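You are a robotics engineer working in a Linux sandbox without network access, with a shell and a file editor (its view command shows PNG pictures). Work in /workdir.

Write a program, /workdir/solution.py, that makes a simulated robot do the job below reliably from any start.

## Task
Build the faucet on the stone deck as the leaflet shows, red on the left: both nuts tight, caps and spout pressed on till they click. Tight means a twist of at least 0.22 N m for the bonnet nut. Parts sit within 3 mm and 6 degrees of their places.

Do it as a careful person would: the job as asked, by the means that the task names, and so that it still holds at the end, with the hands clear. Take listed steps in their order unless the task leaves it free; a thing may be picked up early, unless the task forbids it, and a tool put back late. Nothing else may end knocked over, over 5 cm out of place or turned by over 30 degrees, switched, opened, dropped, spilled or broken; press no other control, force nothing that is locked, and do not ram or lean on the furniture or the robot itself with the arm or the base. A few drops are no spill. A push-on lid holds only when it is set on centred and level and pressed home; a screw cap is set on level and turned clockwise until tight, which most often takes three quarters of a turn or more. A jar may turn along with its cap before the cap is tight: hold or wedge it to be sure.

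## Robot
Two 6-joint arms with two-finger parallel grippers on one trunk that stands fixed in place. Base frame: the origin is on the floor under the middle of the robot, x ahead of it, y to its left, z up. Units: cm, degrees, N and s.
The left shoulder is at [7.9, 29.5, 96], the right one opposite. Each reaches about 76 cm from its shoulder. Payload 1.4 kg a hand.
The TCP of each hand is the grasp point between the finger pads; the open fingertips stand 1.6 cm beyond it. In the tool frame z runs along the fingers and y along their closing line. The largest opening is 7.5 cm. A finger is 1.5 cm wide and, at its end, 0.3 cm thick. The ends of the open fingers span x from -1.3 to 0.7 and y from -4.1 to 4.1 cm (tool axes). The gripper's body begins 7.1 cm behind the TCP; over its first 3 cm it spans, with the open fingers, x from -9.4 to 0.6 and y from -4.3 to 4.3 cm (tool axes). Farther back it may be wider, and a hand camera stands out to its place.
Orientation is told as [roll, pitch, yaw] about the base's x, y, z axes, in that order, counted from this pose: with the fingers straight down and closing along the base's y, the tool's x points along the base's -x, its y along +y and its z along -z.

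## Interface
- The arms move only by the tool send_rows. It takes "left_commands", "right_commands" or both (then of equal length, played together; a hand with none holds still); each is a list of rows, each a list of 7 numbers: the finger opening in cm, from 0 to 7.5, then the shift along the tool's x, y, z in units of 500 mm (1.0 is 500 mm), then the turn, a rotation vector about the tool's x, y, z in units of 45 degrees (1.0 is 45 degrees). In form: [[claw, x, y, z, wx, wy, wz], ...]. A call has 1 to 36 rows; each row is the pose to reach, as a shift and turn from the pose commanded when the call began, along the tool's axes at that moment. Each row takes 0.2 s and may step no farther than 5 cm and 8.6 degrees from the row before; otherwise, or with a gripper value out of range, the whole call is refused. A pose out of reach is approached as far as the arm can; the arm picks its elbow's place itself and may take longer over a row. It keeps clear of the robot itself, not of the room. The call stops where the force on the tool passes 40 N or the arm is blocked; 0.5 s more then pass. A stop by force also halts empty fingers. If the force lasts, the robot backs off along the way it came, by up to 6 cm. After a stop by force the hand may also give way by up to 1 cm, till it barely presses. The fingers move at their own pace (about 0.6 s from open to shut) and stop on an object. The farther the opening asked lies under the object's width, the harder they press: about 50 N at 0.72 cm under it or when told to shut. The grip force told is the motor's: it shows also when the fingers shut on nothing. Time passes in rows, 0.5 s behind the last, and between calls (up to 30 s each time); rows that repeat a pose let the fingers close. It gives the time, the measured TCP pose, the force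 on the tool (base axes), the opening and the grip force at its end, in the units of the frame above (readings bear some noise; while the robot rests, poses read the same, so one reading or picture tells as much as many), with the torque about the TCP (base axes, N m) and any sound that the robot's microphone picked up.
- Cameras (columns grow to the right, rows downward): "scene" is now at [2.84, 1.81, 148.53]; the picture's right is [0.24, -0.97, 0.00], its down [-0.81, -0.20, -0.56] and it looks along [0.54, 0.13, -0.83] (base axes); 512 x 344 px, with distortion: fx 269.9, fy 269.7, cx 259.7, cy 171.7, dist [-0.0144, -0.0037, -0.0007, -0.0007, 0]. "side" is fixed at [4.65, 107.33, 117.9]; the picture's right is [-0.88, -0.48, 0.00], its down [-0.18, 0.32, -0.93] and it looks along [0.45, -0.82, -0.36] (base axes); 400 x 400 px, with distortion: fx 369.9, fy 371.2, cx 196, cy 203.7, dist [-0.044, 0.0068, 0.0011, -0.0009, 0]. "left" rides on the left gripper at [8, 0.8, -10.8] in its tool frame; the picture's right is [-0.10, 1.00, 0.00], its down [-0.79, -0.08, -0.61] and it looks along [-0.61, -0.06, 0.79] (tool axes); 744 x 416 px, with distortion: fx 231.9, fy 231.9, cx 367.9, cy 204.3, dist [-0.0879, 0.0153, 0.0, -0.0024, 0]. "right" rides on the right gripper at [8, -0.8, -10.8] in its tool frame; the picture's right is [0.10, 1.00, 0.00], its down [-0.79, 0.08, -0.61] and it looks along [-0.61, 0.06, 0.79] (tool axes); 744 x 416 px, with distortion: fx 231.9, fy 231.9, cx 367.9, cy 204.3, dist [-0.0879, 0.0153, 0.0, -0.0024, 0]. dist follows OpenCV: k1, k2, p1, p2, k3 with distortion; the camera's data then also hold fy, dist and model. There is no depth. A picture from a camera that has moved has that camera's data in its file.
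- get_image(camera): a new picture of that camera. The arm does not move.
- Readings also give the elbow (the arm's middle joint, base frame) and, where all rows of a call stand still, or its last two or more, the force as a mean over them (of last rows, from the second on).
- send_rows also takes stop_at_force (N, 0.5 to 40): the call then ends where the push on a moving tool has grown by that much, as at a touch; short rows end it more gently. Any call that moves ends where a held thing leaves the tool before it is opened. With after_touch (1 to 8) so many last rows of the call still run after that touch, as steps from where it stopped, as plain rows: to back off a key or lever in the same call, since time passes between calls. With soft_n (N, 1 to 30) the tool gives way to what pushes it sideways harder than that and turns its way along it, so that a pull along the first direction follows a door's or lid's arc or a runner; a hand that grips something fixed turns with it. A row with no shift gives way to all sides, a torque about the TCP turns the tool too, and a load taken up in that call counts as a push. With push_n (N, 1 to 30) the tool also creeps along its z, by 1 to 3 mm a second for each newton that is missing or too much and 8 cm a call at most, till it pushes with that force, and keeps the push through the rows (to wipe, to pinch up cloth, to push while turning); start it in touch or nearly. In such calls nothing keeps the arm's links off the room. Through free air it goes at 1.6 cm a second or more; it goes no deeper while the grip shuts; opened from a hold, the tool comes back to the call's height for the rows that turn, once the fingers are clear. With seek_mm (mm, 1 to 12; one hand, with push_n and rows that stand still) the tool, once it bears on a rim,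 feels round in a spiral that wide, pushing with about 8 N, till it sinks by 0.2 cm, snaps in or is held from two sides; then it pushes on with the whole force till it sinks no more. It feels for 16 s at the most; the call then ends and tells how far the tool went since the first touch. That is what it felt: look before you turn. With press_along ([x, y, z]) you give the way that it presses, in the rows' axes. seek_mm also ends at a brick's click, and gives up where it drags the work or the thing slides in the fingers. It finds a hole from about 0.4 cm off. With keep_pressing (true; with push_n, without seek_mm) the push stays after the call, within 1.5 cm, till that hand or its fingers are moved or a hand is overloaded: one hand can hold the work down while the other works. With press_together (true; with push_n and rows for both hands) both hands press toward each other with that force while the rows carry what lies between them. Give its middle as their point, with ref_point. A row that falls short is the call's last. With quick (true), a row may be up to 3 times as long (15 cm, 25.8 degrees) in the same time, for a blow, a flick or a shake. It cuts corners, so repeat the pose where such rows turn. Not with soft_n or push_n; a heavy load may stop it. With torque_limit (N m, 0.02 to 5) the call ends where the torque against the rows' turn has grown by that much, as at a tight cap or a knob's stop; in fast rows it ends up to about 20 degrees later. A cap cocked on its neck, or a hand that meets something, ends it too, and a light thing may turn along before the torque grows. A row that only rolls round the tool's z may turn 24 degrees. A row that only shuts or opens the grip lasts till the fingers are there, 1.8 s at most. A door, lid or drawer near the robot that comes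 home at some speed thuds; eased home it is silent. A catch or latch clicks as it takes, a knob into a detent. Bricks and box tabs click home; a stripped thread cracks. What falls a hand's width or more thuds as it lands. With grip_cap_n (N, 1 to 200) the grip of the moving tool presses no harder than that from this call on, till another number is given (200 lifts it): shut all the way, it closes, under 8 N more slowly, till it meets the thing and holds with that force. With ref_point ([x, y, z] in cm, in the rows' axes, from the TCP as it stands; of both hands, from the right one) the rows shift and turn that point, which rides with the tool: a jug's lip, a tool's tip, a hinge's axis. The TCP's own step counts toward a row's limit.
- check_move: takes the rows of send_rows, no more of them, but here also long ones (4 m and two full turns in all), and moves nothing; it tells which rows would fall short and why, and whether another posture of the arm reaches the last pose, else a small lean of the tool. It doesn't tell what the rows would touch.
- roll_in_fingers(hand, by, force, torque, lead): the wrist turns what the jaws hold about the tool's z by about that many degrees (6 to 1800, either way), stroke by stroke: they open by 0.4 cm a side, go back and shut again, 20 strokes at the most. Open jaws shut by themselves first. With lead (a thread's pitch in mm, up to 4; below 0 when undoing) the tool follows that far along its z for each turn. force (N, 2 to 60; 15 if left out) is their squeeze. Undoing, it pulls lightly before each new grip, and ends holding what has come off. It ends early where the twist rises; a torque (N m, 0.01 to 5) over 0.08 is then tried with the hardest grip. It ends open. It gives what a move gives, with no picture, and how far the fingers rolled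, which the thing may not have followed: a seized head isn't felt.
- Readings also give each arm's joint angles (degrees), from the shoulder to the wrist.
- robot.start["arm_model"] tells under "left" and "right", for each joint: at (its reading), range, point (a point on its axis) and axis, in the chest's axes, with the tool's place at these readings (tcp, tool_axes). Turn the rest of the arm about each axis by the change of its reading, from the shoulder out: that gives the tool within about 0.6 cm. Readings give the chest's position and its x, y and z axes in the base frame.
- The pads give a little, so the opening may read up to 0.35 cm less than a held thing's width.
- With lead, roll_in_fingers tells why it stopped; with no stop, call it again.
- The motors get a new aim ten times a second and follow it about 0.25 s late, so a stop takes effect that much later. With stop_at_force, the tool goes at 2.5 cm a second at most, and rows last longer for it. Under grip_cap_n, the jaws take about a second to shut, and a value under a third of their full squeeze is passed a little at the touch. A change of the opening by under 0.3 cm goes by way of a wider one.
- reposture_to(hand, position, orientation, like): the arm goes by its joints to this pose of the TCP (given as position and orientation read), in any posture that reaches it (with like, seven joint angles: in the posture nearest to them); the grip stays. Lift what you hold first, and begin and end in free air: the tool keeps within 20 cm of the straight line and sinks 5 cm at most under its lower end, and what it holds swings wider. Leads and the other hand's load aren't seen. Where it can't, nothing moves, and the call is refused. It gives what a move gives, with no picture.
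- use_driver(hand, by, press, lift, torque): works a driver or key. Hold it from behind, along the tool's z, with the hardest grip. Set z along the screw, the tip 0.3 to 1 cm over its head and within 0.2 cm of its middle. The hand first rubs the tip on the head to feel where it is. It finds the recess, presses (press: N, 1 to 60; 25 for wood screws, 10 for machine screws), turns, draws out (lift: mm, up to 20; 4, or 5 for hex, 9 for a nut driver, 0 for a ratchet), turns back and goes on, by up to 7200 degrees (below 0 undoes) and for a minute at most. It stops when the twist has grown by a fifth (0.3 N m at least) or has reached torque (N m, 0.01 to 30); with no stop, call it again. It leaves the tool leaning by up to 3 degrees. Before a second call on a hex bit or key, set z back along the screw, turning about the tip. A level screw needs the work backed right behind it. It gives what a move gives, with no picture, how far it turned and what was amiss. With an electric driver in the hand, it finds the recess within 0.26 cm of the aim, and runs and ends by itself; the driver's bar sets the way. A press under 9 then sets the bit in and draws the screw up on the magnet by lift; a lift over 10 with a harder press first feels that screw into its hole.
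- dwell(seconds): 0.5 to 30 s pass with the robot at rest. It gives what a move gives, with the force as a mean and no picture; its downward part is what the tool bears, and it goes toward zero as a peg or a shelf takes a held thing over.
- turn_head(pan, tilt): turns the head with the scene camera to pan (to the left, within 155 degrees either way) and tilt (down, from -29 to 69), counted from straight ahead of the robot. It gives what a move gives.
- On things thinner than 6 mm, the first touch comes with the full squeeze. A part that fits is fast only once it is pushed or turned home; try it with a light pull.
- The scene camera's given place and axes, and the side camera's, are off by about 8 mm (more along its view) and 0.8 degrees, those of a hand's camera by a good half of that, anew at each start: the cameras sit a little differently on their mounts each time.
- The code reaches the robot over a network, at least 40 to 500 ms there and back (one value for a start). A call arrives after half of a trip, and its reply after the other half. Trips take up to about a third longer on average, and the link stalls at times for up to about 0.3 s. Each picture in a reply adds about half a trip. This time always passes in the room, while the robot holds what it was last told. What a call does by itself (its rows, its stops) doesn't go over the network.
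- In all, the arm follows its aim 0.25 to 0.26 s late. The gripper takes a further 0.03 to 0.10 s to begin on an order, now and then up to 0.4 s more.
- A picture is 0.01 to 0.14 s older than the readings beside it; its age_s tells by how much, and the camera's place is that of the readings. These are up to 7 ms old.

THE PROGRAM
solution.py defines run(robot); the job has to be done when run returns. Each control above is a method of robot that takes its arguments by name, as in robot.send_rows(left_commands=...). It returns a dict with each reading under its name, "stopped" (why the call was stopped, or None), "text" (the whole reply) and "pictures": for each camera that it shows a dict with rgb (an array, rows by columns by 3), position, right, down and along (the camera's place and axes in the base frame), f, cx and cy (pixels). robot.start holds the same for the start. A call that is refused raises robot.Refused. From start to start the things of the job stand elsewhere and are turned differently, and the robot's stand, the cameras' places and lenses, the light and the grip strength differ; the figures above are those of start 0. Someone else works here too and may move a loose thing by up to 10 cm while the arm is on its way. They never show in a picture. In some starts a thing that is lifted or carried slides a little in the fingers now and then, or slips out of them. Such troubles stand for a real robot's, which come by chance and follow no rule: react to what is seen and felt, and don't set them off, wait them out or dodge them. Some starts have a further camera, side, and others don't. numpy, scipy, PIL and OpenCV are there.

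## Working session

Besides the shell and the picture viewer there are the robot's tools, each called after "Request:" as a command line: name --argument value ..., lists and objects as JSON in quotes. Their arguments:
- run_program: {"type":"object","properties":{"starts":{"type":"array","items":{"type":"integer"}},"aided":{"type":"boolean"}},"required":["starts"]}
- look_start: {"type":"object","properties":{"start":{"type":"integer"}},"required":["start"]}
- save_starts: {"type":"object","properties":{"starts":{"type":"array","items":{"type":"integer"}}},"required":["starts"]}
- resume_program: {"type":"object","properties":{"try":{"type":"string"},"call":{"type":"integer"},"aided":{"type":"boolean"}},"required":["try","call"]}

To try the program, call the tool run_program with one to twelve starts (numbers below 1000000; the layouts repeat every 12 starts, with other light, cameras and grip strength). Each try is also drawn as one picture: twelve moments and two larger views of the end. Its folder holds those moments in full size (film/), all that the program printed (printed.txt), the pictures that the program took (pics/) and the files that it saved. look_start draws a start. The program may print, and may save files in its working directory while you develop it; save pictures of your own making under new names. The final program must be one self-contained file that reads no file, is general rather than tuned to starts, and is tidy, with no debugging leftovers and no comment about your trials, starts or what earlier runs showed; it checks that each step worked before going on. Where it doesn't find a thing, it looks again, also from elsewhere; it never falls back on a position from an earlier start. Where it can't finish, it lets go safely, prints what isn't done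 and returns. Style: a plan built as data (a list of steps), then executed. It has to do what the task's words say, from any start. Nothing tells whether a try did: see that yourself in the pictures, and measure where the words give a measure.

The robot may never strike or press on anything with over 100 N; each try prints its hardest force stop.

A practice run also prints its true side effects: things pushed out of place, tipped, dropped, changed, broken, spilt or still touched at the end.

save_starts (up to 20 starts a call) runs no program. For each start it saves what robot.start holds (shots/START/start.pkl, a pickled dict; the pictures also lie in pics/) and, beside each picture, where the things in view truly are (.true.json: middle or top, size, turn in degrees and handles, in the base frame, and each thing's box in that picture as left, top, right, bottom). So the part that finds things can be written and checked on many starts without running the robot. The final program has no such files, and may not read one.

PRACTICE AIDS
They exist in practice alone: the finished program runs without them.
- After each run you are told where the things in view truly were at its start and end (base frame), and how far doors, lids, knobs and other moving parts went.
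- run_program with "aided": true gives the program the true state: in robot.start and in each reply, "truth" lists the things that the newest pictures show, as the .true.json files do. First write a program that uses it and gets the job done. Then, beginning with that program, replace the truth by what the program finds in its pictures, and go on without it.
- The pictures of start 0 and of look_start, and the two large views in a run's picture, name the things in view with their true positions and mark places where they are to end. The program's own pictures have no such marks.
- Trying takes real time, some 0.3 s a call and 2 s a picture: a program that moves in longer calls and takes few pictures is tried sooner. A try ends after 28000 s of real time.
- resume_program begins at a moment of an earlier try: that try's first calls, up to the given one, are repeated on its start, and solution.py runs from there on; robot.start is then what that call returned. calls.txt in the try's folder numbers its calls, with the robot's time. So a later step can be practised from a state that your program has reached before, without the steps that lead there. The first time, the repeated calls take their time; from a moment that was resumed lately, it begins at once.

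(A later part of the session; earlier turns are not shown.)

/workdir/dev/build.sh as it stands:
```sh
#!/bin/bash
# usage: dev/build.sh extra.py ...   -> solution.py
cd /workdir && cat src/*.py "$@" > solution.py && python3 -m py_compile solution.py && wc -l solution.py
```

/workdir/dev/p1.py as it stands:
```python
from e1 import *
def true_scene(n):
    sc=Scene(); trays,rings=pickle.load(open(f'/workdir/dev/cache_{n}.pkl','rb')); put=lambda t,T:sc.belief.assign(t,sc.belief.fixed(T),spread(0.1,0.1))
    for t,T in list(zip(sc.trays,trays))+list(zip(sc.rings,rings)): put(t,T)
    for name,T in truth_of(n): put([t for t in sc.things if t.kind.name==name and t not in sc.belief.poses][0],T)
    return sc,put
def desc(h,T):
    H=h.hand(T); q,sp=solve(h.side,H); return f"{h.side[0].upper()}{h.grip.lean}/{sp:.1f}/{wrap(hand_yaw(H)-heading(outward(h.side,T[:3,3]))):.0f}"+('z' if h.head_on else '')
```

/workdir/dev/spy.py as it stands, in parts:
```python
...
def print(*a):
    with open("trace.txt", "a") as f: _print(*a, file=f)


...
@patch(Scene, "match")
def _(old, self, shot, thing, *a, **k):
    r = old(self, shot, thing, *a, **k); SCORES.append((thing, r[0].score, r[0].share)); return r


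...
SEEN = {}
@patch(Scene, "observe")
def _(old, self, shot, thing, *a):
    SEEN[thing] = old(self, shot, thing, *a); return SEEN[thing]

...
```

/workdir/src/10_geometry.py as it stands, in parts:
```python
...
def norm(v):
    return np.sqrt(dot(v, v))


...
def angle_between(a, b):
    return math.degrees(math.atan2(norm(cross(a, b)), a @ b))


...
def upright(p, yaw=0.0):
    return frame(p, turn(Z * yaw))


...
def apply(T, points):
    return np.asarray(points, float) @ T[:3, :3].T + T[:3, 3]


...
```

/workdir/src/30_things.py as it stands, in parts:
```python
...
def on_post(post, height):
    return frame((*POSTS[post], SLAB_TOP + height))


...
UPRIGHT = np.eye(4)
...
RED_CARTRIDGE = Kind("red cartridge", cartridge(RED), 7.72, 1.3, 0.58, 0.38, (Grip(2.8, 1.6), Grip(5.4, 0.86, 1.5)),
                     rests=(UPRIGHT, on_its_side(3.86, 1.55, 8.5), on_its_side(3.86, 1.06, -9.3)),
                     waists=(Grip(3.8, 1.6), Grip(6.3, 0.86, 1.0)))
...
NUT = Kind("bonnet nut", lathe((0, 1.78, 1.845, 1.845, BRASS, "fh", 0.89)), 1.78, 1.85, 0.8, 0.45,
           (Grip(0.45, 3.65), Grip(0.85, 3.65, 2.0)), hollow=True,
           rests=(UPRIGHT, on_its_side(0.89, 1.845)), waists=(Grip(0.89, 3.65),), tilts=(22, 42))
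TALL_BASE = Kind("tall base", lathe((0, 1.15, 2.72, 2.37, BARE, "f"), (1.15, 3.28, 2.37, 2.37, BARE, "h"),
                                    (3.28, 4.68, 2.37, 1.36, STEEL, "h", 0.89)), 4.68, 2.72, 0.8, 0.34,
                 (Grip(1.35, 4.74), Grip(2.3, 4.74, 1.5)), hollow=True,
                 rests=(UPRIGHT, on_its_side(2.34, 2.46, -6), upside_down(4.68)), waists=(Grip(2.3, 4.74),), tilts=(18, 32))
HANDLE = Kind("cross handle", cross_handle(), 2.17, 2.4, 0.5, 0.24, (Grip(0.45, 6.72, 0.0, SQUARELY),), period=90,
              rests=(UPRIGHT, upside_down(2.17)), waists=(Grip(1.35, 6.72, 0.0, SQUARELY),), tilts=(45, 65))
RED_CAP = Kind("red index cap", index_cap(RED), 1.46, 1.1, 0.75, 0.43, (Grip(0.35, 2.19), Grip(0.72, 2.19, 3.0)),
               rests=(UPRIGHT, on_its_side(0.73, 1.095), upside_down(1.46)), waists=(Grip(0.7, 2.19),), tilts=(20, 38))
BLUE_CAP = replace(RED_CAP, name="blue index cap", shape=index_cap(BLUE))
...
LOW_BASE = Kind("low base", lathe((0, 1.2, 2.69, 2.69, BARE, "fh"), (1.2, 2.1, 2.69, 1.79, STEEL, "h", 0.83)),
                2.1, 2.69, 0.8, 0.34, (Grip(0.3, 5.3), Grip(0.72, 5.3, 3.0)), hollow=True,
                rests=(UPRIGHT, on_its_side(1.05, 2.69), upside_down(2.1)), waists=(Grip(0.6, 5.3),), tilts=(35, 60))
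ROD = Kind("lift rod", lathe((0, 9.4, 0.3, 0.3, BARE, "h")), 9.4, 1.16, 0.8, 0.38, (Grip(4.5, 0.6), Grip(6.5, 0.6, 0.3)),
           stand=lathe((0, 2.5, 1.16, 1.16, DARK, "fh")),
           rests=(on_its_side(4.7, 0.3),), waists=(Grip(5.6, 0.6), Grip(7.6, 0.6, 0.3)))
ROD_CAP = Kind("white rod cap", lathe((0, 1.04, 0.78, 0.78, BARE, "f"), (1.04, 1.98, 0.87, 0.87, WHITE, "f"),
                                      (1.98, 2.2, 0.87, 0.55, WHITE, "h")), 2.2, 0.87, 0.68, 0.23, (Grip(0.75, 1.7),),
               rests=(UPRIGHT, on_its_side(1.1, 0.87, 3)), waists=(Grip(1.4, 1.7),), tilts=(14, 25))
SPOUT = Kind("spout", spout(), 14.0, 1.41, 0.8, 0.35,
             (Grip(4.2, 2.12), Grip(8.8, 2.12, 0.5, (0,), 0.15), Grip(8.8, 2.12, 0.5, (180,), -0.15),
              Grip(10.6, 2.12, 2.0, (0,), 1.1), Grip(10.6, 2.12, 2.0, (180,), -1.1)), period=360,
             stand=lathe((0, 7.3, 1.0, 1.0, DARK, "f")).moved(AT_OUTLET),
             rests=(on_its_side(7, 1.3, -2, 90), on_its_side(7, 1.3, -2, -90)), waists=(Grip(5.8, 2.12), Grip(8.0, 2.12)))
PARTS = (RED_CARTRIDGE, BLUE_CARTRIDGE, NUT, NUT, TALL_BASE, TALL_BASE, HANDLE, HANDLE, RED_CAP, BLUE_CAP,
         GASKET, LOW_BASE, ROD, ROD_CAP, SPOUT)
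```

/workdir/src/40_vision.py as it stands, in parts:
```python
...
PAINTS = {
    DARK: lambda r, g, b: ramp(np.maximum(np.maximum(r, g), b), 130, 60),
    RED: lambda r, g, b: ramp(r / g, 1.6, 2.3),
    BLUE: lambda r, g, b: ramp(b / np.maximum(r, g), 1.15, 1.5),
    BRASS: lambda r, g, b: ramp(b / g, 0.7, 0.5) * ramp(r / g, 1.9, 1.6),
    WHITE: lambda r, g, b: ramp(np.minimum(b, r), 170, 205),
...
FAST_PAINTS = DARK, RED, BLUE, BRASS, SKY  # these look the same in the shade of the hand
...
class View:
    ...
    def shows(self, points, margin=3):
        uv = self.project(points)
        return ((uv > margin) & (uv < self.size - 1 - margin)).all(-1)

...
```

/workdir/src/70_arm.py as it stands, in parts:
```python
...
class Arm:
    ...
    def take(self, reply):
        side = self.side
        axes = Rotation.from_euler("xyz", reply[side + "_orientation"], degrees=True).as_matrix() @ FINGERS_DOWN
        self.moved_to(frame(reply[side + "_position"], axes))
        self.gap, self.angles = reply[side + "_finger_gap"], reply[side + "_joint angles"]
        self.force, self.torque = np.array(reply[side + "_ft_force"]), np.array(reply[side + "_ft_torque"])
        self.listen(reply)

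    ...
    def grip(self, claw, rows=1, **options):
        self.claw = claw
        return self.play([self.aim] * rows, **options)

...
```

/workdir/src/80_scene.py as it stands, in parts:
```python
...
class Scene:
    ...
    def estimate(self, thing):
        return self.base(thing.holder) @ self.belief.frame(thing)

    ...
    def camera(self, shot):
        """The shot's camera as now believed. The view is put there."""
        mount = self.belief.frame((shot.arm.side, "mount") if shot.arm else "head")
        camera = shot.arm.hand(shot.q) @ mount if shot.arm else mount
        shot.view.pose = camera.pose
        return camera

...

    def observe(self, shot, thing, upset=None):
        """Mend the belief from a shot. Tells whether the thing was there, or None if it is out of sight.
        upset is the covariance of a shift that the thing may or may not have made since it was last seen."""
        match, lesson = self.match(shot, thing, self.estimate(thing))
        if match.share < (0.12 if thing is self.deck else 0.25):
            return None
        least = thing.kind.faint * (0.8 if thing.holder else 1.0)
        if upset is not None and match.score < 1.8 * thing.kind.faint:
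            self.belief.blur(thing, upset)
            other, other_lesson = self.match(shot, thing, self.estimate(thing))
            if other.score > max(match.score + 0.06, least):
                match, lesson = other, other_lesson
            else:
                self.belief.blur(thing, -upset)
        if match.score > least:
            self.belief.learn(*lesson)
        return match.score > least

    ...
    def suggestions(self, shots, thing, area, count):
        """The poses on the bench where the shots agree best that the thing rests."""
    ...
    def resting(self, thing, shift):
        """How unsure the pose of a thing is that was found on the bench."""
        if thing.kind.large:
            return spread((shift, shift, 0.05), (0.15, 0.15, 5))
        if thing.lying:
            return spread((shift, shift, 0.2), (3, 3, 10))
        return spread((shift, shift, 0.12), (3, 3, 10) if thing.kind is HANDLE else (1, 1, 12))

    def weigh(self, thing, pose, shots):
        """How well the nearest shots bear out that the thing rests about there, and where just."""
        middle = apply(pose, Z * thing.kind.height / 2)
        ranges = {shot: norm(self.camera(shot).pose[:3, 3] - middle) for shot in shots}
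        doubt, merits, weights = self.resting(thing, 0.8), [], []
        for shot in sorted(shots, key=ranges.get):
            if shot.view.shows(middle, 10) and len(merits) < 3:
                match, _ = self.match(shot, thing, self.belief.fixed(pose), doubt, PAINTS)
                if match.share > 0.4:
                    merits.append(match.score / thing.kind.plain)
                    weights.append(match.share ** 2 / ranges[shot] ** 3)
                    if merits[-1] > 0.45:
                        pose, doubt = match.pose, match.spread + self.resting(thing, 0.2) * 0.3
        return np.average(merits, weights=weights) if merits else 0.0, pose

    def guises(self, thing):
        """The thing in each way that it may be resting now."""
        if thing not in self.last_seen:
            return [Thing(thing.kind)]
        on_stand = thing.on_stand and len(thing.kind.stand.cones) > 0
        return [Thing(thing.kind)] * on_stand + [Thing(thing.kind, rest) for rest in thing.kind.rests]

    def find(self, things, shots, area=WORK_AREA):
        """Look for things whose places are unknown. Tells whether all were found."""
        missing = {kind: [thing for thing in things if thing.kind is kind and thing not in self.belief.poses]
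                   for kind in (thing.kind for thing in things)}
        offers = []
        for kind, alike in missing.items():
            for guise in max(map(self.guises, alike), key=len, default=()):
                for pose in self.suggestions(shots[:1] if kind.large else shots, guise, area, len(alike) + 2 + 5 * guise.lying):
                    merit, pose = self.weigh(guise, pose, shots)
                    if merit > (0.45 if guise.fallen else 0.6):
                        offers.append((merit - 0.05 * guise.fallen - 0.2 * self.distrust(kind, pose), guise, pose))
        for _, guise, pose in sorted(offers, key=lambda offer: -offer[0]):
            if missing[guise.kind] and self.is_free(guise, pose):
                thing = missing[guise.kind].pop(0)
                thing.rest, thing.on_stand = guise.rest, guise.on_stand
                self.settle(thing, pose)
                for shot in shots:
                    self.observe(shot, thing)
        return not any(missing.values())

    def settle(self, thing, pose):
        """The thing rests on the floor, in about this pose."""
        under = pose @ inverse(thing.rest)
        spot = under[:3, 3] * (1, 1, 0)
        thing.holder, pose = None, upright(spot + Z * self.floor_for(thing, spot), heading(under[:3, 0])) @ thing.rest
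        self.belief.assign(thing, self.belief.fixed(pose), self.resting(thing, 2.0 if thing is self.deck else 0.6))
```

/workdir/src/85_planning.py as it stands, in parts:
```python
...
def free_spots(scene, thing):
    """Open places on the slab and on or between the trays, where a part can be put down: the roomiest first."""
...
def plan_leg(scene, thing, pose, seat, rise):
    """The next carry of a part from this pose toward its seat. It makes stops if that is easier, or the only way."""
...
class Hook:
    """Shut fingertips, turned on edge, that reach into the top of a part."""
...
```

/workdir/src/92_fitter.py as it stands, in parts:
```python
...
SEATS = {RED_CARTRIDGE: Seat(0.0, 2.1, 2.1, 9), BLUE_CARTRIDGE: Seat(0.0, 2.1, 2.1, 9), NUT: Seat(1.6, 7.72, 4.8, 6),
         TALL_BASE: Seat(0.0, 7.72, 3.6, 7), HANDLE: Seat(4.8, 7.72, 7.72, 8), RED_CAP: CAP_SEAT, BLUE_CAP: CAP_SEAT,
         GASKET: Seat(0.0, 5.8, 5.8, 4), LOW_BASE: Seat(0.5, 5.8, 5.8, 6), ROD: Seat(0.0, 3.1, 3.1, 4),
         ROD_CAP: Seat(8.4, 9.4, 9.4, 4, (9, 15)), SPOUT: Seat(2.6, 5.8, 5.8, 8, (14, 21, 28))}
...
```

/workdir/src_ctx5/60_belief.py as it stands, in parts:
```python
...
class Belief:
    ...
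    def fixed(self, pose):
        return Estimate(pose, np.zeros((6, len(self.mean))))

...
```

```bash
cd /workdir && python3 - <<'E'
p='src/80_scene.py'; s=open(p).read()
old=s[s.index('    def weigh(self'):s.index('    def guises(self')]
new='''    def ranges(self, shots, point):
        """The shots that show the point, the nearest first, each with its distance."""
        ranges = {shot: norm(self.camera(shot).pose[:3, 3] - point) for shot in shots}
        return {shot: ranges[shot] for shot in sorted(shots, key=ranges.get) if shot.view.shows(point, 10)}

    def weigh(self, thing, pose, shots):
        """How well the nearest shots bear out that the thing rests about there, and where just."""
        doubt, merits, weights = self.resting(thing, 0.8), [], []
        for shot, distance in self.ranges(shots, apply(pose, Z * thing.kind.height / 2)).items():
            if len(merits) < 3:
                match, _ = self.match(shot, thing, self.belief.fixed(pose), doubt, PAINTS)
                if match.share > 0.4:
                    merits.append(match.score / thing.kind.plain)
                    weights.append(match.share ** 2 / distance ** 3)
                    if merits[-1] > 0.45:
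                        pose, doubt = match.pose, match.spread + self.resting(thing, 0.2) * 0.3
        return np.average(merits, weights=weights) if merits else 0.0, pose

'''
s=s.replace(old,new)
s=s.replace('''                for pose in self.suggestions(shots[:1] if kind.large else shots, guise, area, len(alike) + 2 + 5 * guise.lying):
''','''                count = len(alike) + (10 if guise.lying or kind is HANDLE else 3)
                for pose in self.suggestions(shots[:1] if kind.large else shots, guise, area, count):
''')
s=s.replace('''                for shot in shots:
                    self.observe(shot, thing)
        return not any''','''                for shot in shots if guise.kind.large else list(self.ranges(shots, pose[:3, 3]))[:3]:
                    self.observe(shot, thing, heeded=PAINTS)
        return not any''')
s=s.replace('''    def observe(self, shot, thing, upset=None):''','''    def observe(self, shot, thing, upset=None, heeded=FAST_PAINTS):''')
s=s.replace('''        match, lesson = self.match(shot, thing, self.estimate(thing))
        if match.share <''','''        match, lesson = self.match(shot, thing, self.estimate(thing), heeded=heeded)
        if match.share <''')
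open(p,'w').write(s)
E
cd dev && (timeout 560 python3 e1.py 0 1 2 3 4 5 > /tmp/m_a.txt 2>&1 & timeout 560 python3 e1.py 6 7 8 9 10 11 > /tmp/m_b.txt 2>&1; wait); cat /tmp/m_a.txt /tmp/m_b.txt; grep -h "surveyed" ../runs/014*/trace.txt | head
```

```text
0 cpu 0.4 9.8 3.1 27.2 TTTT med 0.13 
1 cpu 0.3 7.7 2.7 30.4 TTTT med 0.11 MISSING tall base
2 cpu 0.3 9.1 3.1 30.0 TTTT med 0.09 
3 cpu 0.2 7.6 2.8 28.1 TTTT med 0.19 
4 cpu 0.3 7.6 2.9 27.9 TTTT med 0.15 
5 cpu 0.2 8.0 3.2 30.7 TTTT med 0.12 
6 cpu 0.4 8.4 2.9 28.3 TTTT med 0.14 MISSING cross handle
7 cpu 0.3 8.5 2.8 33.4 TTTT med 0.11 MISSING blue cartridge
8 cpu 0.3 9.9 3.3 30.4 TTTT med 0.11 
9 cpu 0.2 6.6 2.9 27.8 TTTT med 0.11 white rod cap 0.81/0.0
10 cpu 0.3 9.1 3.1 29.0 TTTT med 0.12 
11 cpu 0.3 8.5 3.3 29.1 TTTT med 0.15 MISSING empty holder; MISSING tall base; spout 1.05/-5.1
  surveyed, missing: []
  surveyed, missing: []
  surveyed, missing: []
  surveyed, missing: []
  surveyed, missing: []
  surveyed, missing: []
  surveyed, missing: []
```

```bash
cd /workdir/dev && cat > h10.py <<'E'
from p1 import *
n=int(sys.argv[1]); rng=np.random.default_rng(n)
POST={RED_CARTRIDGE:'hot',NUT:'hot',TALL_BASE:'cold',HANDLE:'hot',RED_CAP:'hot',LOW_BASE:'shank',ROD:'guide',ROD_CAP:'guide',SPOUT:'shank'}
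for kind,post in POST.items():
  for ri,rest in enumerate(kind.rests):
    if rest is UPRIGHT: continue
    sc,put=true_scene(n); th=[t for t in sc.parts if t.kind is kind][0]
    order=[k for k in PARTS]
    for t in sc.parts:
        if order.index(t.kind)<order.index(kind): del sc.belief.poses[t]
    th.on_stand=False; spots=[s for s in free_spots(sc,th) if s[2]<78]; spot=spots[rng.integers(min(len(spots),5))]; yaw=rng.uniform(0,360)
    th.rest=rest; sc.settle(th,upright(spot,yaw)@rest); t0=time.process_time(); out=[]
    seat=sc.pose(sc.deck)@on_post(post,SEATS[kind].height+kind.raised); rise=SEATS[kind].entry+1-SEATS[kind].height
    for k in range(5):
        leg=plan_leg(sc,th,sc.pose(th),seat,rise)
        if not leg: out.append('NONE'); break
        tgt=leg.stop.put.pose if leg.stop else seat
        out.append(f'[{leg.cost:.0f}] {desc(leg.take,sc.pose(th))}b{leg.take.grip.bite}>{desc(leg.put,tgt).split("/",1)[1]}'+(f' tilt{angle_between(tgt[:3,2],Z):.0f}' if leg.stop else ' SEAT'))
        if not leg.stop: break
        th.rest=leg.stop.rest; sc.settle(th,leg.stop.take.pose)
    print(kind.name,ri,spot[:2].round(),round(yaw),f'cpu{time.process_time()-t0:.0f}',*out,flush=True)
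E
(timeout 570 python3 h10.py 0 > /tmp/m_a.txt 2>&1 & timeout 570 python3 h10.py 6 > /tmp/m_b.txt 2>&1; wait); cat /tmp/m_a.txt /tmp/m_b.txt
```

```text
red cartridge 1 [44. 12.] 97 cpu1 [5] L65/21.5/124b0.0>23.3/-2 SEAT
red cartridge 2 [41. -6.] 15 cpu4 [11] L85/2.4/67b0.55>25.4/20 SEAT
bonnet nut 1 [40. 32.] 293 cpu0 [4] L71/13.8/-71b0.0>24.8/-2 SEAT
tall base 1 [40. 32.] 329 cpu0 [6] L78/11.0/-37b0.0>23.2/-24 SEAT
tall base 2 [42. 56.] 263 cpu5 [16] L135/10.7/108b0.9>25.2/61 tilt96 [3] L65/8.8/61b0.0>22.1/13 SEAT
cross handle 1 [50. -3.] 196 cpu0 NONE
red index cap 1 [38. 18.] 294 cpu0 [3] L71/9.5/-47b0.0>24.3/-2 SEAT
red index cap 2 [42. 56.] 1 cpu7 [19] L-135/23.6/4b0.55>12.0/-81 tilt90 [3] L60/19.4/99b0.0>20.7/-2 SEAT
low base 1 [38. 26.] 12 cpu0 [4] L71/9.4/21b0.0>25.4/2 SEAT
low base 2 [48. -3.] 263 cpu3 [13] L-135/14.1/1b0.9>12.0/-80 tilt90 [3] L60/19.5/100b0.0>22.6/2 SEAT
lift rod 0 [44. -6.] 311 cpu2 [17] L115/6.9/-6b0.25>24.5/-59 tilt90 [6] L65/9.8/-59b0.25>19.5/2 SEAT
white rod cap 1 [38. 33.] 195 cpu0 [8] L-55/30.8/9b0.9>5.6/-118 SEAT
spout 0 [38. 33.] 152 cpu3 [10] L-55/25.4/-28b0.9>4.8/107z SEAT
spout 1 [38. 26.] 10 cpu3 [10] L71/10.6/23b0.0>24.8/10 SEAT
red cartridge 1 [41. 14.] 124 cpu0 [7] L-35/27.2/-28b0.9>9.8/117 SEAT
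red cartridge 2 [41. 14.] 133 cpu0 [8] L-55/27.8/-20b0.9>11.2/117 SEAT
bonnet nut 1 [41. 14.] 355 cpu4 [11] L105/16.5/21b0.9>25.7/9 tilt90 [3] L65/9.3/9b0.0>25.5/-3 SEAT
tall base 1 [38. -4.] 228 cpu0 [5] L71/6.0/-89b0.0>19.1/3 SEAT
tall base 2 [46. 36.] 119 cpu6 [16] L145/11.3/95b0.9>29.0/55 tilt96 [3] L65/9.1/55b0.0>17.7/3 SEAT
cross handle 1 [38. 34.] 245 cpu0 NONE
red index cap 1 [35. -3.] 19 cpu0 [6] L78/7.5/68b0.0>28.2/-3 SEAT
red index cap 2 [34. 12.] 306 cpu9 [19] L-135/31.2/39b0.55>12.9/-86 tilt90 [3] L60/17.5/94b0.0>22.7/-3 SEAT
low base 1 [50. 40.] 352 cpu3 [11] L105/10.3/-22b0.9>24.8/-6 tilt90 [3] L65/8.3/-6b0.0>22.5/1 SEAT
low base 2 [34. 12.] 298 cpu4 [13] R-135/17.7/1b0.9>9.5/58 tilt90 [4] R65/28.6/-122b0.0>13.8/-4 SEAT
lift rod 0 [42. 38.] 17 cpu0 [8] L85/6.7/7b0.25>21.7/14 SEAT
white rod cap 1 [42. 38.] 75 cpu0 [3] L65/8.2/65b0.0>16.8/-1 SEAT
spout 0 [35. -3.] 156 cpu0 [8] L-45/22.2/21b0.9>5.6/113z SEAT
spout 1 [42. 38.] 226 cpu3 [14] L-75/19.2/29b0.9>13.3/-10 tilt92 [6] R71/12.7/87b0.0>9.5/41 SEAT
```

```bash
cd /workdir && cat > dev/y1.py <<'E'

DROPS = {12: [(RED_CARTRIDGE, 9, 30), (BLUE_CAP, 8, 40), (ROD, 10, 30)],
         14: [(NUT, 8, 45), (ROD_CAP, 6, 40), (SPOUT, 14, 20)],
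         17: [(TALL_BASE, 8, 45), (HANDLE, 8, 40), (LOW_BASE, 8, 45)]}
E
dev/build.sh dev/spy.py dev/y1.py
free -m
```

```text
2348 solution.py
               total        used        free      shared  buff/cache   available
Mem:            3984         354        3449          13         408        3630
Swap:              0           0           0
```

Request:
run_program --starts '[1,11,3,4,7,8,12,14,17]' --aided true

```text
start 1: the program ran to its end; ended at 35 s after 17 calls; force stops 0; side effects: none; picture: runs/019_start1/film.png
truly, at the start (base frame, cm): faucet deck middle [61.8, 14.6, 80.2], turned -91.0 degrees; red cartridge middle [49.0, 19.3, 77.9], turned -17.0 degrees; tall handle base middle [45.8, 32.9, 76.3], turned -19.0 degrees; cross handle middle [49.2, 44.5, 75.5], turned -125.0 degrees; blue cartridge middle [47.7, 3.7, 77.9], turned -67.0 degrees; tall handle base middle [76.0, -6.3, 76.3], turned 151.0 degrees; cross handle middle [41.4, 19.1, 75.1], turned -104.0 degrees; spout gasket middle [63.6, 56.0, 75.5], turned -91.0 degrees; low spout base middle [41.6, 59.6, 75.4], turned 157.0 degrees; lift rod middle [50.5, -22.5, 79.1], turned -90.0 degrees; bonnet nut middle [56.9, 44.6, 75.3], turned -91.0 degrees; red index cap middle [54.3, 60.1, 75.1], turned 142.0 degrees; bonnet nut middle [52.6, -12.7, 75.3], turned -31.0 degrees; blue index cap middle [44.6, -21.9, 75.1], turned 35.0 degrees; gooseneck spout middle [62.3, -22.0, 81.4], turned -90.0 degrees; white rod cap middle [43.5, -37.3, 75.1], turned -94.0 degrees
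truly, at the end (base frame, cm): faucet deck middle [61.8, 14.6, 80.2], turned -91.0 degrees; red cartridge middle [49.0, 19.3, 77.9], turned -17.0 degrees; tall handle base middle [45.8, 32.9, 76.3], turned -19.0 degrees; cross handle middle [49.2, 44.5, 75.5], turned -125.0 degrees; blue cartridge middle [47.7, 3.7, 77.9], turned -67.0 degrees; tall handle base middle [76.0, -6.3, 76.3], turned 151.0 degrees; cross handle middle [41.4, 19.1, 75.1], turned -104.0 degrees; spout gasket middle [63.6, 56.0, 75.5], turned -91.0 degrees; low spout base middle [41.6, 59.6, 75.4], turned 157.0 degrees; lift rod middle [50.5, -22.5, 79.1], turned -90.0 degrees; bonnet nut middle [56.9, 44.6, 75.3], turned -91.0 degrees; red index cap middle [54.3, 60.1, 75.1], turned 142.0 degrees; bonnet nut middle [52.6, -12.7, 75.3], turned -31.0 degrees; blue index cap middle [44.6, -21.9, 75.1], turned 35.0 degrees; gooseneck spout middle [62.3, -22.0, 81.4], turned -90.0 degrees; white rod cap middle [43.5, -37.3, 75.1], turned -94.0 degrees
END [0] calls 17 t 34.5 cpu 11

start 11: the program ran to its end; ended at 38 s after 17 calls; force stops 0; side effects: none; picture: runs/019_start11/film.png
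truly, at the start (base frame, cm): faucet deck middle [56.9, 15.3, 80.2], turned -93.0 degrees; red cartridge middle [41.9, 19.5, 77.9], turned -143.0 degrees; tall handle base middle [50.1, 50.8, 76.7], turned 142.0 degrees; cross handle middle [39.9, 30.7, 75.1], turned -29.0 degrees; blue cartridge middle [50.3, -33.2, 77.9], turned -138.0 degrees; tall handle base middle [71.2, 13.6, 76.3], turned -104.0 degrees; cross handle middle [43.2, 11.9, 75.1], turned 92.0 degrees; spout gasket middle [65.0, 53.5, 75.5], turned -90.0 degrees; low spout base middle [77.1, 51.8, 75.1], turned -6.0 degrees; lift rod middle [50.5, -22.5, 79.1], turned -90.0 degrees; bonnet nut middle [61.8, 40.6, 75.3], turned 120.0 degrees; red index cap middle [42.6, 43.7, 75.1], turned -37.0 degrees; bonnet nut middle [59.0, -6.6, 75.3], turned 41.0 degrees; blue index cap middle [52.4, -15.6, 75.1], turned -112.0 degrees; gooseneck spout middle [62.3, -22.0, 81.4], turned -90.0 degrees; white rod cap middle [38.0, -21.7, 75.1], turned 36.0 degrees
truly, at the end (base frame, cm): faucet deck middle [56.9, 15.3, 80.2], turned -93.0 degrees; red cartridge middle [41.9, 19.5, 77.9], turned -143.0 degrees; tall handle base middle [50.1, 50.8, 76.7], turned 142.0 degrees; cross handle middle [39.9, 30.7, 75.1], turned -29.0 degrees; blue cartridge middle [50.3, -33.2, 77.9], turned -138.0 degrees; tall handle base middle [71.2, 13.6, 76.3], turned -104.0 degrees; cross handle middle [43.2, 11.9, 75.1], turned 92.0 degrees; spout gasket middle [65.0, 53.5, 75.5], turned -90.0 degrees; low spout base middle [77.1, 51.8, 75.1], turned -6.0 degrees; lift rod middle [50.5, -22.5, 79.1], turned -90.0 degrees; bonnet nut middle [61.8, 40.6, 75.3], turned 120.0 degrees; red index cap middle [42.6, 43.7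, 75.1], turned -37.0 degrees; bonnet nut middle [59.0, -6.6, 75.3], turned 41.0 degrees; blue index cap middle [52.4, -15.6, 75.1], turned -112.0 degrees; gooseneck spout middle [62.3, -22.0, 81.4], turned -90.0 degrees; white rod cap middle [38.0, -21.7, 75.1], turned 36.0 degrees
END [0] calls 17 t 37.2 cpu 10

start 3: the program ran to its end; ended at 43 s after 17 calls; force stops 0; side effects: none; picture: runs/019_start3/film.png
truly, at the start (base frame, cm): faucet deck middle [55.0, 26.0, 80.2], turned -90.0 degrees; red cartridge middle [66.1, 25.4, 77.9], turned 153.0 degrees; tall handle base middle [40.5, 29.5, 76.3], turned 157.0 degrees; cross handle middle [38.4, 59.4, 75.5], turned 149.0 degrees; blue cartridge middle [59.8, -23.0, 77.9], turned 97.0 degrees; tall handle base middle [37.3, 11.4, 76.3], turned 6.0 degrees; cross handle middle [40.8, -26.4, 75.1], turned 37.0 degrees; spout gasket middle [60.0, 63.5, 75.5], turned -90.0 degrees; low spout base middle [43.6, 72.9, 75.1], turned -53.0 degrees; lift rod middle [45.5, -12.5, 79.1], turned -90.0 degrees; bonnet nut middle [49.1, 55.9, 75.3], turned -131.0 degrees; red index cap middle [35.4, 68.4, 75.1], turned 150.0 degrees; bonnet nut middle [56.9, -4.1, 75.3], turned 95.0 degrees; blue index cap middle [46.7, -8.0, 75.1], turned 152.0 degrees; gooseneck spout middle [57.3, -12.0, 81.4], turned -90.0 degrees; white rod cap middle [35.1, -11.5, 75.5], turned -132.0 degrees
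truly, at the end (base frame, cm): faucet deck middle [55.0, 26.0, 80.2], turned -90.0 degrees; red cartridge middle [66.1, 25.4, 77.9], turned 153.0 degrees; tall handle base middle [40.5, 29.5, 76.3], turned 157.0 degrees; cross handle middle [38.4, 59.4, 75.5], turned 149.0 degrees; blue cartridge middle [59.8, -23.0, 77.9], turned 97.0 degrees; tall handle base middle [37.3, 11.4, 76.3], turned 6.0 degrees; cross handle middle [40.8, -26.4, 75.1], turned 37.0 degrees; spout gasket middle [60.0, 63.5, 75.5], turned -90.0 degrees; low spout base middle [43.6, 72.9, 75.1], turned -53.0 degrees; lift rod middle [45.5, -12.5, 79.1], turned -90.0 degrees; bonnet nut middle [49.1, 55.9, 75.3], turned -131.0 degrees; red index cap middle [35.4, 68.4, 75.1], turned 150.0 degrees; bonnet nut middle [56.9, -4.1, 75.3], turned 95.0 degrees; blue index cap middle [46.7, -8.0, 75.1], turned 152.0 degrees; gooseneck spout middle [57.3, -12.0, 81.4], turned -90.0 degrees; white rod cap middle [35.1, -11.5, 75.5], turned -132.0 degrees
END [0] calls 17 t 42.3 cpu 9

start 4: the program ran to its end; ended at 36 s after 17 calls; force stops 0; side effects: none; picture: runs/019_start4/film.png
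truly, at the start (base frame, cm): faucet deck middle [56.3, 16.9, 80.2], turned -87.0 degrees; red cartridge middle [70.3, 50.3, 77.9], turned 102.0 degrees; tall handle base middle [42.0, 17.9, 76.3], turned -28.0 degrees; cross handle middle [40.9, 55.2, 75.5], turned 148.0 degrees; blue cartridge middle [70.1, -15.1, 77.9], turned -106.0 degrees; tall handle base middle [32.9, 28.9, 76.3], turned 19.0 degrees; cross handle middle [37.0, 2.3, 75.1], turned -60.0 degrees; spout gasket middle [60.0, 53.5, 75.5], turned -90.0 degrees; low spout base middle [51.9, 56.7, 75.4], turned 141.0 degrees; lift rod middle [45.5, -22.5, 79.1], turned -90.0 degrees; bonnet nut middle [53.1, 46.9, 75.3], turned 126.0 degrees; red index cap middle [40.9, 64.1, 74.8], turned 173.0 degrees; bonnet nut middle [52.2, -16.5, 75.3], turned -135.0 degrees; blue index cap middle [38.5, -18.7, 75.1], turned -90.0 degrees; gooseneck spout middle [57.3, -22.0, 81.4], turned -90.0 degrees; white rod cap middle [34.4, -32.2, 75.1], turned 163.0 degrees
truly, at the end (base frame, cm): faucet deck middle [56.3, 16.9, 80.2], turned -87.0 degrees; red cartridge middle [70.3, 50.3, 77.9], turned 102.0 degrees; tall handle base middle [42.0, 17.9, 76.3], turned -28.0 degrees; cross handle middle [40.9, 55.2, 75.5], turned 148.0 degrees; blue cartridge middle [70.1, -15.1, 77.9], turned -106.0 degrees; tall handle base middle [32.9, 28.9, 76.3], turned 19.0 degrees; cross handle middle [37.0, 2.3, 75.1], turned -60.0 degrees; spout gasket middle [60.0, 53.5, 75.5], turned -90.0 degrees; low spout base middle [51.9, 56.7, 75.4], turned 141.0 degrees; lift rod middle [45.5, -22.5, 79.1], turned -90.0 degrees; bonnet nut middle [53.1, 46.9, 75.3], turned 126.0 degrees; red index cap middle [40.9, 64.1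, 74.8], turned 173.0 degrees; bonnet nut middle [52.2, -16.5, 75.3], turned -135.0 degrees; blue index cap middle [38.5, -18.7, 75.1], turned -90.0 degrees; gooseneck spout middle [57.3, -22.0, 81.4], turned -90.0 degrees; white rod cap middle [34.4, -32.2, 75.1], turned 163.0 degrees
END [0] calls 17 t 35.5 cpu 10

start 7: the program ran to its end; ended at 34 s after 17 calls; force stops 0; side effects: none; picture: runs/019_start7/film.png
truly, at the start (base frame, cm): faucet deck middle [55.9, 13.1, 80.2], turned -92.0 degrees; red cartridge middle [32.6, 27.2, 77.9], turned 116.0 degrees; tall handle base middle [50.1, 46.5, 76.7], turned -13.0 degrees; cross handle middle [43.0, 15.5, 75.1], turned -176.0 degrees; blue cartridge middle [75.9, -16.3, 77.9], turned 42.0 degrees; tall handle base middle [47.7, -41.2, 76.3], turned 93.0 degrees; cross handle middle [34.4, 20.3, 75.1], turned 0.0 degrees; spout gasket middle [59.6, 50.1, 75.5], turned -88.0 degrees; low spout base middle [37.9, 39.7, 75.4], turned -3.0 degrees; lift rod middle [44.9, -25.9, 79.1], turned -88.0 degrees; bonnet nut middle [50.9, 37.6, 75.3], turned 69.0 degrees; red index cap middle [38.5, 53.7, 75.1], turned 150.0 degrees; bonnet nut middle [52.4, -13.1, 75.3], turned -88.0 degrees; blue index cap middle [48.7, -19.3, 75.1], turned 117.0 degrees; gooseneck spout middle [56.7, -25.0, 81.4], turned -88.0 degrees; white rod cap middle [34.5, -24.9, 75.5], turned 14.0 degrees
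truly, at the end (base frame, cm): faucet deck middle [55.9, 13.1, 80.2], turned -92.0 degrees; red cartridge middle [32.6, 27.2, 77.9], turned 116.0 degrees; tall handle base middle [50.1, 46.5, 76.7], turned -13.0 degrees; cross handle middle [43.0, 15.5, 75.1], turned -176.0 degrees; blue cartridge middle [75.9, -16.3, 77.9], turned 42.0 degrees; tall handle base middle [47.7, -41.2, 76.3], turned 93.0 degrees; cross handle middle [34.4, 20.3, 75.1], turned 0.0 degrees; spout gasket middle [59.6, 50.1, 75.5], turned -88.0 degrees; low spout base middle [37.9, 39.7, 75.4], turned -3.0 degrees; lift rod middle [44.9, -25.9, 79.1], turned -88.0 degrees; bonnet nut middle [50.9, 37.6, 75.3], turned 69.0 degrees; red index cap middle [38.5, 53.7, 75.1], turned 150.0 degrees; bonnet nut middle [52.4, -13.1, 75.3], turned -88.0 degrees; blue index cap middle [48.7, -19.3, 75.1], turned 117.0 degrees; gooseneck spout middle [56.7, -25.0, 81.4], turned -88.0 degrees; white rod cap middle [34.5, -24.9, 75.5], turned 14.0 degrees
END [0] calls 17 t 34.0 cpu 11

start 8: the program ran to its end; ended at 36 s after 17 calls; force stops 0; side effects: none; picture: runs/019_start8/film.png
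truly, at the start (base frame, cm): faucet deck middle [53.6, 10.4, 80.2], turned -94.0 degrees; red cartridge middle [42.6, 22.4, 77.9], turned 172.0 degrees; tall handle base middle [44.7, 34.0, 76.7], turned -18.0 degrees; cross handle middle [64.5, 39.1, 75.5], turned 160.0 degrees; blue cartridge middle [64.5, 4.4, 77.9], turned -29.0 degrees; tall handle base middle [35.3, -28.1, 76.7], turned 158.0 degrees; cross handle middle [34.7, 2.8, 75.1], turned -162.0 degrees; spout gasket middle [60.0, 48.5, 75.5], turned -90.0 degrees; low spout base middle [40.1, 58.8, 75.1], turned 58.0 degrees; lift rod middle [43.6, -26.9, 79.1], turned -92.0 degrees; bonnet nut middle [56.1, 35.1, 75.3], turned 147.0 degrees; red index cap middle [35.9, 48.2, 75.1], turned -166.0 degrees; bonnet nut middle [53.8, -11.7, 75.3], turned -94.0 degrees; blue index cap middle [44.8, -23.2, 75.1], turned 54.0 degrees; gooseneck spout middle [55.4, -26.7, 81.4], turned -92.0 degrees; white rod cap middle [36.0, -36.9, 75.1], turned -6.0 degrees
truly, at the end (base frame, cm): faucet deck middle [53.6, 10.4, 80.2], turned -94.0 degrees; red cartridge middle [42.6, 22.4, 77.9], turned 172.0 degrees; tall handle base middle [44.7, 34.0, 76.7], turned -18.0 degrees; cross handle middle [64.5, 39.1, 75.5], turned 160.0 degrees; blue cartridge middle [64.5, 4.4, 77.9], turned -29.0 degrees; tall handle base middle [35.3, -28.1, 76.7], turned 158.0 degrees; cross handle middle [34.7, 2.8, 75.1], turned -162.0 degrees; spout gasket middle [60.0, 48.5, 75.5], turned -90.0 degrees; low spout base middle [40.1, 58.8, 75.1], turned 58.0 degrees; lift rod middle [43.6, -26.9, 79.1], turned -92.0 degrees; bonnet nut middle [56.1, 35.1, 75.3], turned 147.0 degrees; red index cap middle [35.9, 48.2,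 75.1], turned -166.0 degrees; bonnet nut middle [53.8, -11.7, 75.3], turned -94.0 degrees; blue index cap middle [44.8, -23.2, 75.1], turned 54.0 degrees; gooseneck spout middle [55.4, -26.7, 81.4], turned -92.0 degrees; white rod cap middle [36.0, -36.9, 75.1], turned -6.0 degrees
END [0] calls 17 t 35.8 cpu 11

start 12: the program ran to its end; ended at 38 s after 17 calls; force stops 0; side effects: none; picture: runs/019_start12/film.png
truly, at the start (base frame, cm): faucet deck middle [57.0, 27.3, 80.2], turned -91.0 degrees; red cartridge middle [39.1, 35.2, 77.9], turned -78.0 degrees; tall handle base middle [34.8, 20.5, 76.3], turned -80.0 degrees; cross handle middle [35.1, 43.1, 75.3], turned -15.0 degrees; blue cartridge middle [51.3, -7.4, 78.3], turned 149.0 degrees; tall handle base middle [44.5, 20.8, 76.3], turned -56.0 degrees; cross handle middle [40.8, 3.6, 75.5], turned -77.0 degrees; spout gasket middle [60.0, 63.5, 75.5], turned -90.0 degrees; low spout base middle [50.0, 62.6, 75.4], turned -67.0 degrees; lift rod middle [45.5, -12.5, 79.1], turned -90.0 degrees; bonnet nut middle [52.5, 49.9, 75.3], turned 167.0 degrees; red index cap middle [40.4, 67.5, 75.1], turned -108.0 degrees; bonnet nut middle [53.5, 0.0, 75.3], turned -90.0 degrees; blue index cap middle [37.9, -15.4, 75.1], turned 168.0 degrees; gooseneck spout middle [57.3, -12.0, 81.4], turned -90.0 degrees; white rod cap middle [49.6, -22.3, 75.1], turned 43.0 degrees
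truly, at the end (base frame, cm): faucet deck middle [57.0, 27.3, 80.2], turned -91.0 degrees; red cartridge middle [39.1, 35.2, 77.9], turned -78.0 degrees; tall handle base middle [34.8, 20.5, 76.3], turned -80.0 degrees; cross handle middle [35.1, 43.1, 75.3], turned -15.0 degrees; blue cartridge middle [51.3, -7.4, 78.3], turned 149.0 degrees; tall handle base middle [44.5, 20.8, 76.3], turned -56.0 degrees; cross handle middle [40.8, 3.6, 75.5], turned -77.0 degrees; spout gasket middle [60.0, 63.5, 75.5], turned -90.0 degrees; low spout base middle [50.0, 62.6, 75.4], turned -67.0 degrees; lift rod middle [45.5, -12.5, 79.1], turned -90.0 degrees; bonnet nut middle [52.5, 49.9, 75.3], turned 167.0 degrees; red index cap middle [40.4, 67.5, 75.1], turned -108.0 degrees; bonnet nut middle [53.5, 0.0, 75.3], turned -90.0 degrees; blue index cap middle [37.9, -15.4, 75.1], turned 168.0 degrees; gooseneck spout middle [57.3, -12.0, 81.4], turned -90.0 degrees; white rod cap middle [49.6, -22.3, 75.1], turned 43.0 degrees
END [0] calls 17 t 37.6 cpu 9

start 14: the program ran to its end; ended at 38 s after 17 calls; force stops 0; side effects: none; picture: runs/019_start14/film.png
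truly, at the start (base frame, cm): faucet deck middle [55.0, 16.0, 80.2], turned -90.0 degrees; red cartridge middle [64.7, 32.2, 77.9], turned 164.0 degrees; tall handle base middle [41.6, 47.8, 76.7], turned 19.0 degrees; cross handle middle [41.5, 33.6, 75.1], turned -163.0 degrees; blue cartridge middle [44.5, 15.2, 77.9], turned -170.0 degrees; tall handle base middle [46.3, -10.0, 76.7], turned -90.0 degrees; cross handle middle [36.1, -8.5, 75.5], turned -56.0 degrees; spout gasket middle [59.2, 57.0, 75.5], turned -90.0 degrees; low spout base middle [47.2, 60.2, 75.4], turned 38.0 degrees; lift rod middle [45.5, -22.5, 79.1], turned -90.0 degrees; bonnet nut middle [54.1, 46.2, 75.3], turned 8.0 degrees; red index cap middle [40.8, 59.1, 75.1], turned 105.0 degrees; bonnet nut middle [46.4, -16.6, 75.3], turned -34.0 degrees; blue index cap middle [31.3, -18.3, 74.8], turned 2.0 degrees; gooseneck spout middle [57.3, -22.0, 81.4], turned -90.0 degrees; white rod cap middle [35.2, -23.7, 75.5], turned -110.0 degrees
truly, at the end (base frame, cm): faucet deck middle [55.0, 16.0, 80.2], turned -90.0 degrees; red cartridge middle [64.7, 32.2, 77.9], turned 164.0 degrees; tall handle base middle [41.6, 47.8, 76.7], turned 19.0 degrees; cross handle middle [41.5, 33.6, 75.1], turned -163.0 degrees; blue cartridge middle [44.5, 15.2, 77.9], turned -170.0 degrees; tall handle base middle [46.3, -10.0, 76.7], turned -90.0 degrees; cross handle middle [36.1, -8.5, 75.5], turned -56.0 degrees; spout gasket middle [59.2, 57.0, 75.5], turned -90.0 degrees; low spout base middle [47.2, 60.2, 75.4], turned 38.0 degrees; lift rod middle [45.5, -22.5, 79.1], turned -90.0 degrees; bonnet nut middle [54.1, 46.2, 75.3], turned 8.0 degrees; red index cap middle [40.8, 59.1,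 75.1], turned 105.0 degrees; bonnet nut middle [46.4, -16.6, 75.3], turned -34.0 degrees; blue index cap middle [31.3, -18.3, 74.8], turned 2.0 degrees; gooseneck spout middle [57.3, -22.0, 81.4], turned -90.0 degrees; white rod cap middle [35.2, -23.7, 75.5], turned -110.0 degrees
END [0] calls 17 t 38.0 cpu 10

start 17: the program ran to its end; ended at 34 s after 17 calls; force stops 0; side effects: none; picture: runs/019_start17/film.png
truly, at the start (base frame, cm): faucet deck middle [50.6, 24.7, 80.2], turned 150.0 degrees; red cartridge middle [63.8, 45.8, 78.3], turned 90.0 degrees; tall handle base middle [46.3, 47.0, 76.7], turned -90.0 degrees; cross handle middle [37.9, 60.1, 75.5], turned -6.0 degrees; blue cartridge middle [64.2, 6.6, 77.9], turned 84.0 degrees; tall handle base middle [39.5, -27.9, 76.3], turned -72.0 degrees; cross handle middle [43.6, -0.7, 75.5], turned -9.0 degrees; spout gasket middle [60.0, 58.5, 75.5], turned -90.0 degrees; low spout base middle [48.6, 58.1, 75.4], turned -61.0 degrees; lift rod middle [45.8, -15.9, 79.1], turned -91.0 degrees; bonnet nut middle [54.4, 48.2, 75.3], turned -62.0 degrees; red index cap middle [50.4, 71.9, 74.8], turned 149.0 degrees; bonnet nut middle [56.8, -0.9, 75.3], turned 99.0 degrees; blue index cap middle [42.7, -10.8, 75.1], turned -179.0 degrees; gooseneck spout middle [57.6, -15.6, 81.4], turned -91.0 degrees; white rod cap middle [31.8, -12.4, 75.1], turned 110.0 degrees
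truly, at the end (base frame, cm): faucet deck middle [50.6, 24.7, 80.2], turned 150.0 degrees; red cartridge middle [63.8, 45.8, 78.3], turned 90.0 degrees; tall handle base middle [46.3, 47.0, 76.7], turned -90.0 degrees; cross handle middle [37.9, 60.1, 75.5], turned -6.0 degrees; blue cartridge middle [64.2, 6.6, 77.9], turned 84.0 degrees; tall handle base middle [39.5, -27.9, 76.3], turned -72.0 degrees; cross handle middle [43.6, -0.7, 75.5], turned -9.0 degrees; spout gasket middle [60.0, 58.5, 75.5], turned -90.0 degrees; low spout base middle [48.6, 58.1, 75.4], turned -61.0 degrees; lift rod middle [45.8, -15.9, 79.1], turned -91.0 degrees; bonnet nut middle [54.4, 48.2, 75.3], turned -62.0 degrees; red index cap middle [50.4, 71.9, 74.8], turned 149.0 degrees; bonnet nut middle [56.8, -0.9, 75.3], turned 99.0 degrees; blue index cap middle [42.7, -10.8, 75.1], turned -179.0 degrees; gooseneck spout middle [57.6, -15.6, 81.4], turned -91.0 degrees; white rod cap middle [31.8, -12.4, 75.1], turned 110.0 degrees
END [0] calls 17 t 33.7 cpu 11
```

```bash
cd /workdir && tail -12 runs/019_start1/trace.txt | cut -c1-200
```

```text
       ~~~~~~~~~~^^^^^^^^^^^^^^^^^^^^^
  File "solution.py", line 1279, in find
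    self.observe(shot, thing, heeded=PAINTS)
    ~~~~~~~~~~~~^^^^^^^^^^^^^^^^^^^^^^^^^^^^
  File "solution.py", line 2202, in <lambda>
    setattr(cls, name, lambda self, *a, **k: f(old, self, *a, **k))
                                             ~^^^^^^^^^^^^^^^^^^^^
TypeError: _() got an unexpected keyword argument 'heeded'

FAILED 0
CLICKED []
END [0] calls 17 t 34.5 cpu 11
```

```bash
cd /workdir && python3 - <<'E'
p='dev/spy.py'; s=open(p).read()
s=s.replace('''def _(old, self, shot, thing, *a):
    SEEN[thing] = old(self, shot, thing, *a); return''','''def _(old, self, shot, thing, *a, **k):
    SEEN[thing] = old(self, shot, thing, *a, **k); return''')
open(p,'w').write(s)
E
cat > dev/y2.py <<'E'

DROPS = {12: [(RED_CARTRIDGE, 9, 30)]}
ONLY = lambda start, index, step: index in (0, 1, 2, 5, 6, 7)
E
dev/build.sh dev/spy.py dev/y2.py
```

```text
2347 solution.py
```

Request:
run_program --starts '[12]' --aided true

```text
start 12: the program ran to its end; ended at 428 s after 180 calls; force stops 0; side effects: none; picture: runs/020_start12/film.png
truly, at the start (base frame, cm): faucet deck middle [57.0, 27.3, 80.2], turned -91.0 degrees; red cartridge middle [39.1, 35.2, 77.9], turned -78.0 degrees; tall handle base middle [34.8, 20.5, 76.3], turned -80.0 degrees; cross handle middle [35.1, 43.1, 75.3], turned -15.0 degrees; blue cartridge middle [51.3, -7.4, 78.3], turned 149.0 degrees; tall handle base middle [44.5, 20.8, 76.3], turned -56.0 degrees; cross handle middle [40.8, 3.6, 75.5], turned -77.0 degrees; spout gasket middle [60.0, 63.5, 75.5], turned -90.0 degrees; low spout base middle [50.0, 62.6, 75.4], turned -67.0 degrees; lift rod middle [45.5, -12.5, 79.1], turned -90.0 degrees; bonnet nut middle [52.5, 49.9, 75.3], turned 167.0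 degrees; red index cap middle [40.4, 67.5, 75.1], turned -108.0 degrees; bonnet nut middle [53.5, 0.0, 75.3], turned -90.0 degrees; blue index cap middle [37.9, -15.4, 75.1], turned 168.0 degrees; gooseneck spout middle [57.3, -12.0, 81.4], turned -90.0 degrees; white rod cap middle [49.6, -22.3, 75.1], turned 43.0 degrees
truly, at the end (base frame, cm): faucet deck middle [57.0, 27.3, 80.2], turned -91.0 degrees; red cartridge middle [56.3, 37.5, 84.5], turned -69.0 degrees; tall handle base middle [34.8, 20.5, 76.3], turned -80.0 degrees; cross handle middle [35.1, 43.1, 75.3], turned -15.0 degrees; blue cartridge middle [51.3, -7.4, 78.3], turned 149.0 degrees; tall handle base middle [44.5, 20.8, 76.3], turned -56.0 degrees; cross handle middle [40.8, 3.6, 75.5], turned -77.0 degrees; spout gasket middle [60.0, 63.5, 75.5], turned -90.0 degrees; low spout base middle [50.0, 62.6, 75.4], turned -67.0 degrees; lift rod middle [45.5, -12.5, 79.1], turned -90.0 degrees; bonnet nut middle [56.3, 37.5, 82.7], turned 89.0 degrees; red index cap middle [40.4, 67.5, 75.1], turned -108.0 degrees; bonnet nut middle [53.5, 0.0, 75.3], turned -90.0 degrees; blue index cap middle [37.9, -15.4, 75.1], turned 168.0 degrees; gooseneck spout middle [57.3, -12.0, 81.4], turned -90.0 degrees; white rod cap middle [49.6, -22.3, 75.1], turned 43.0 degrees
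END [] calls 180 t 428.4 cpu 77
```

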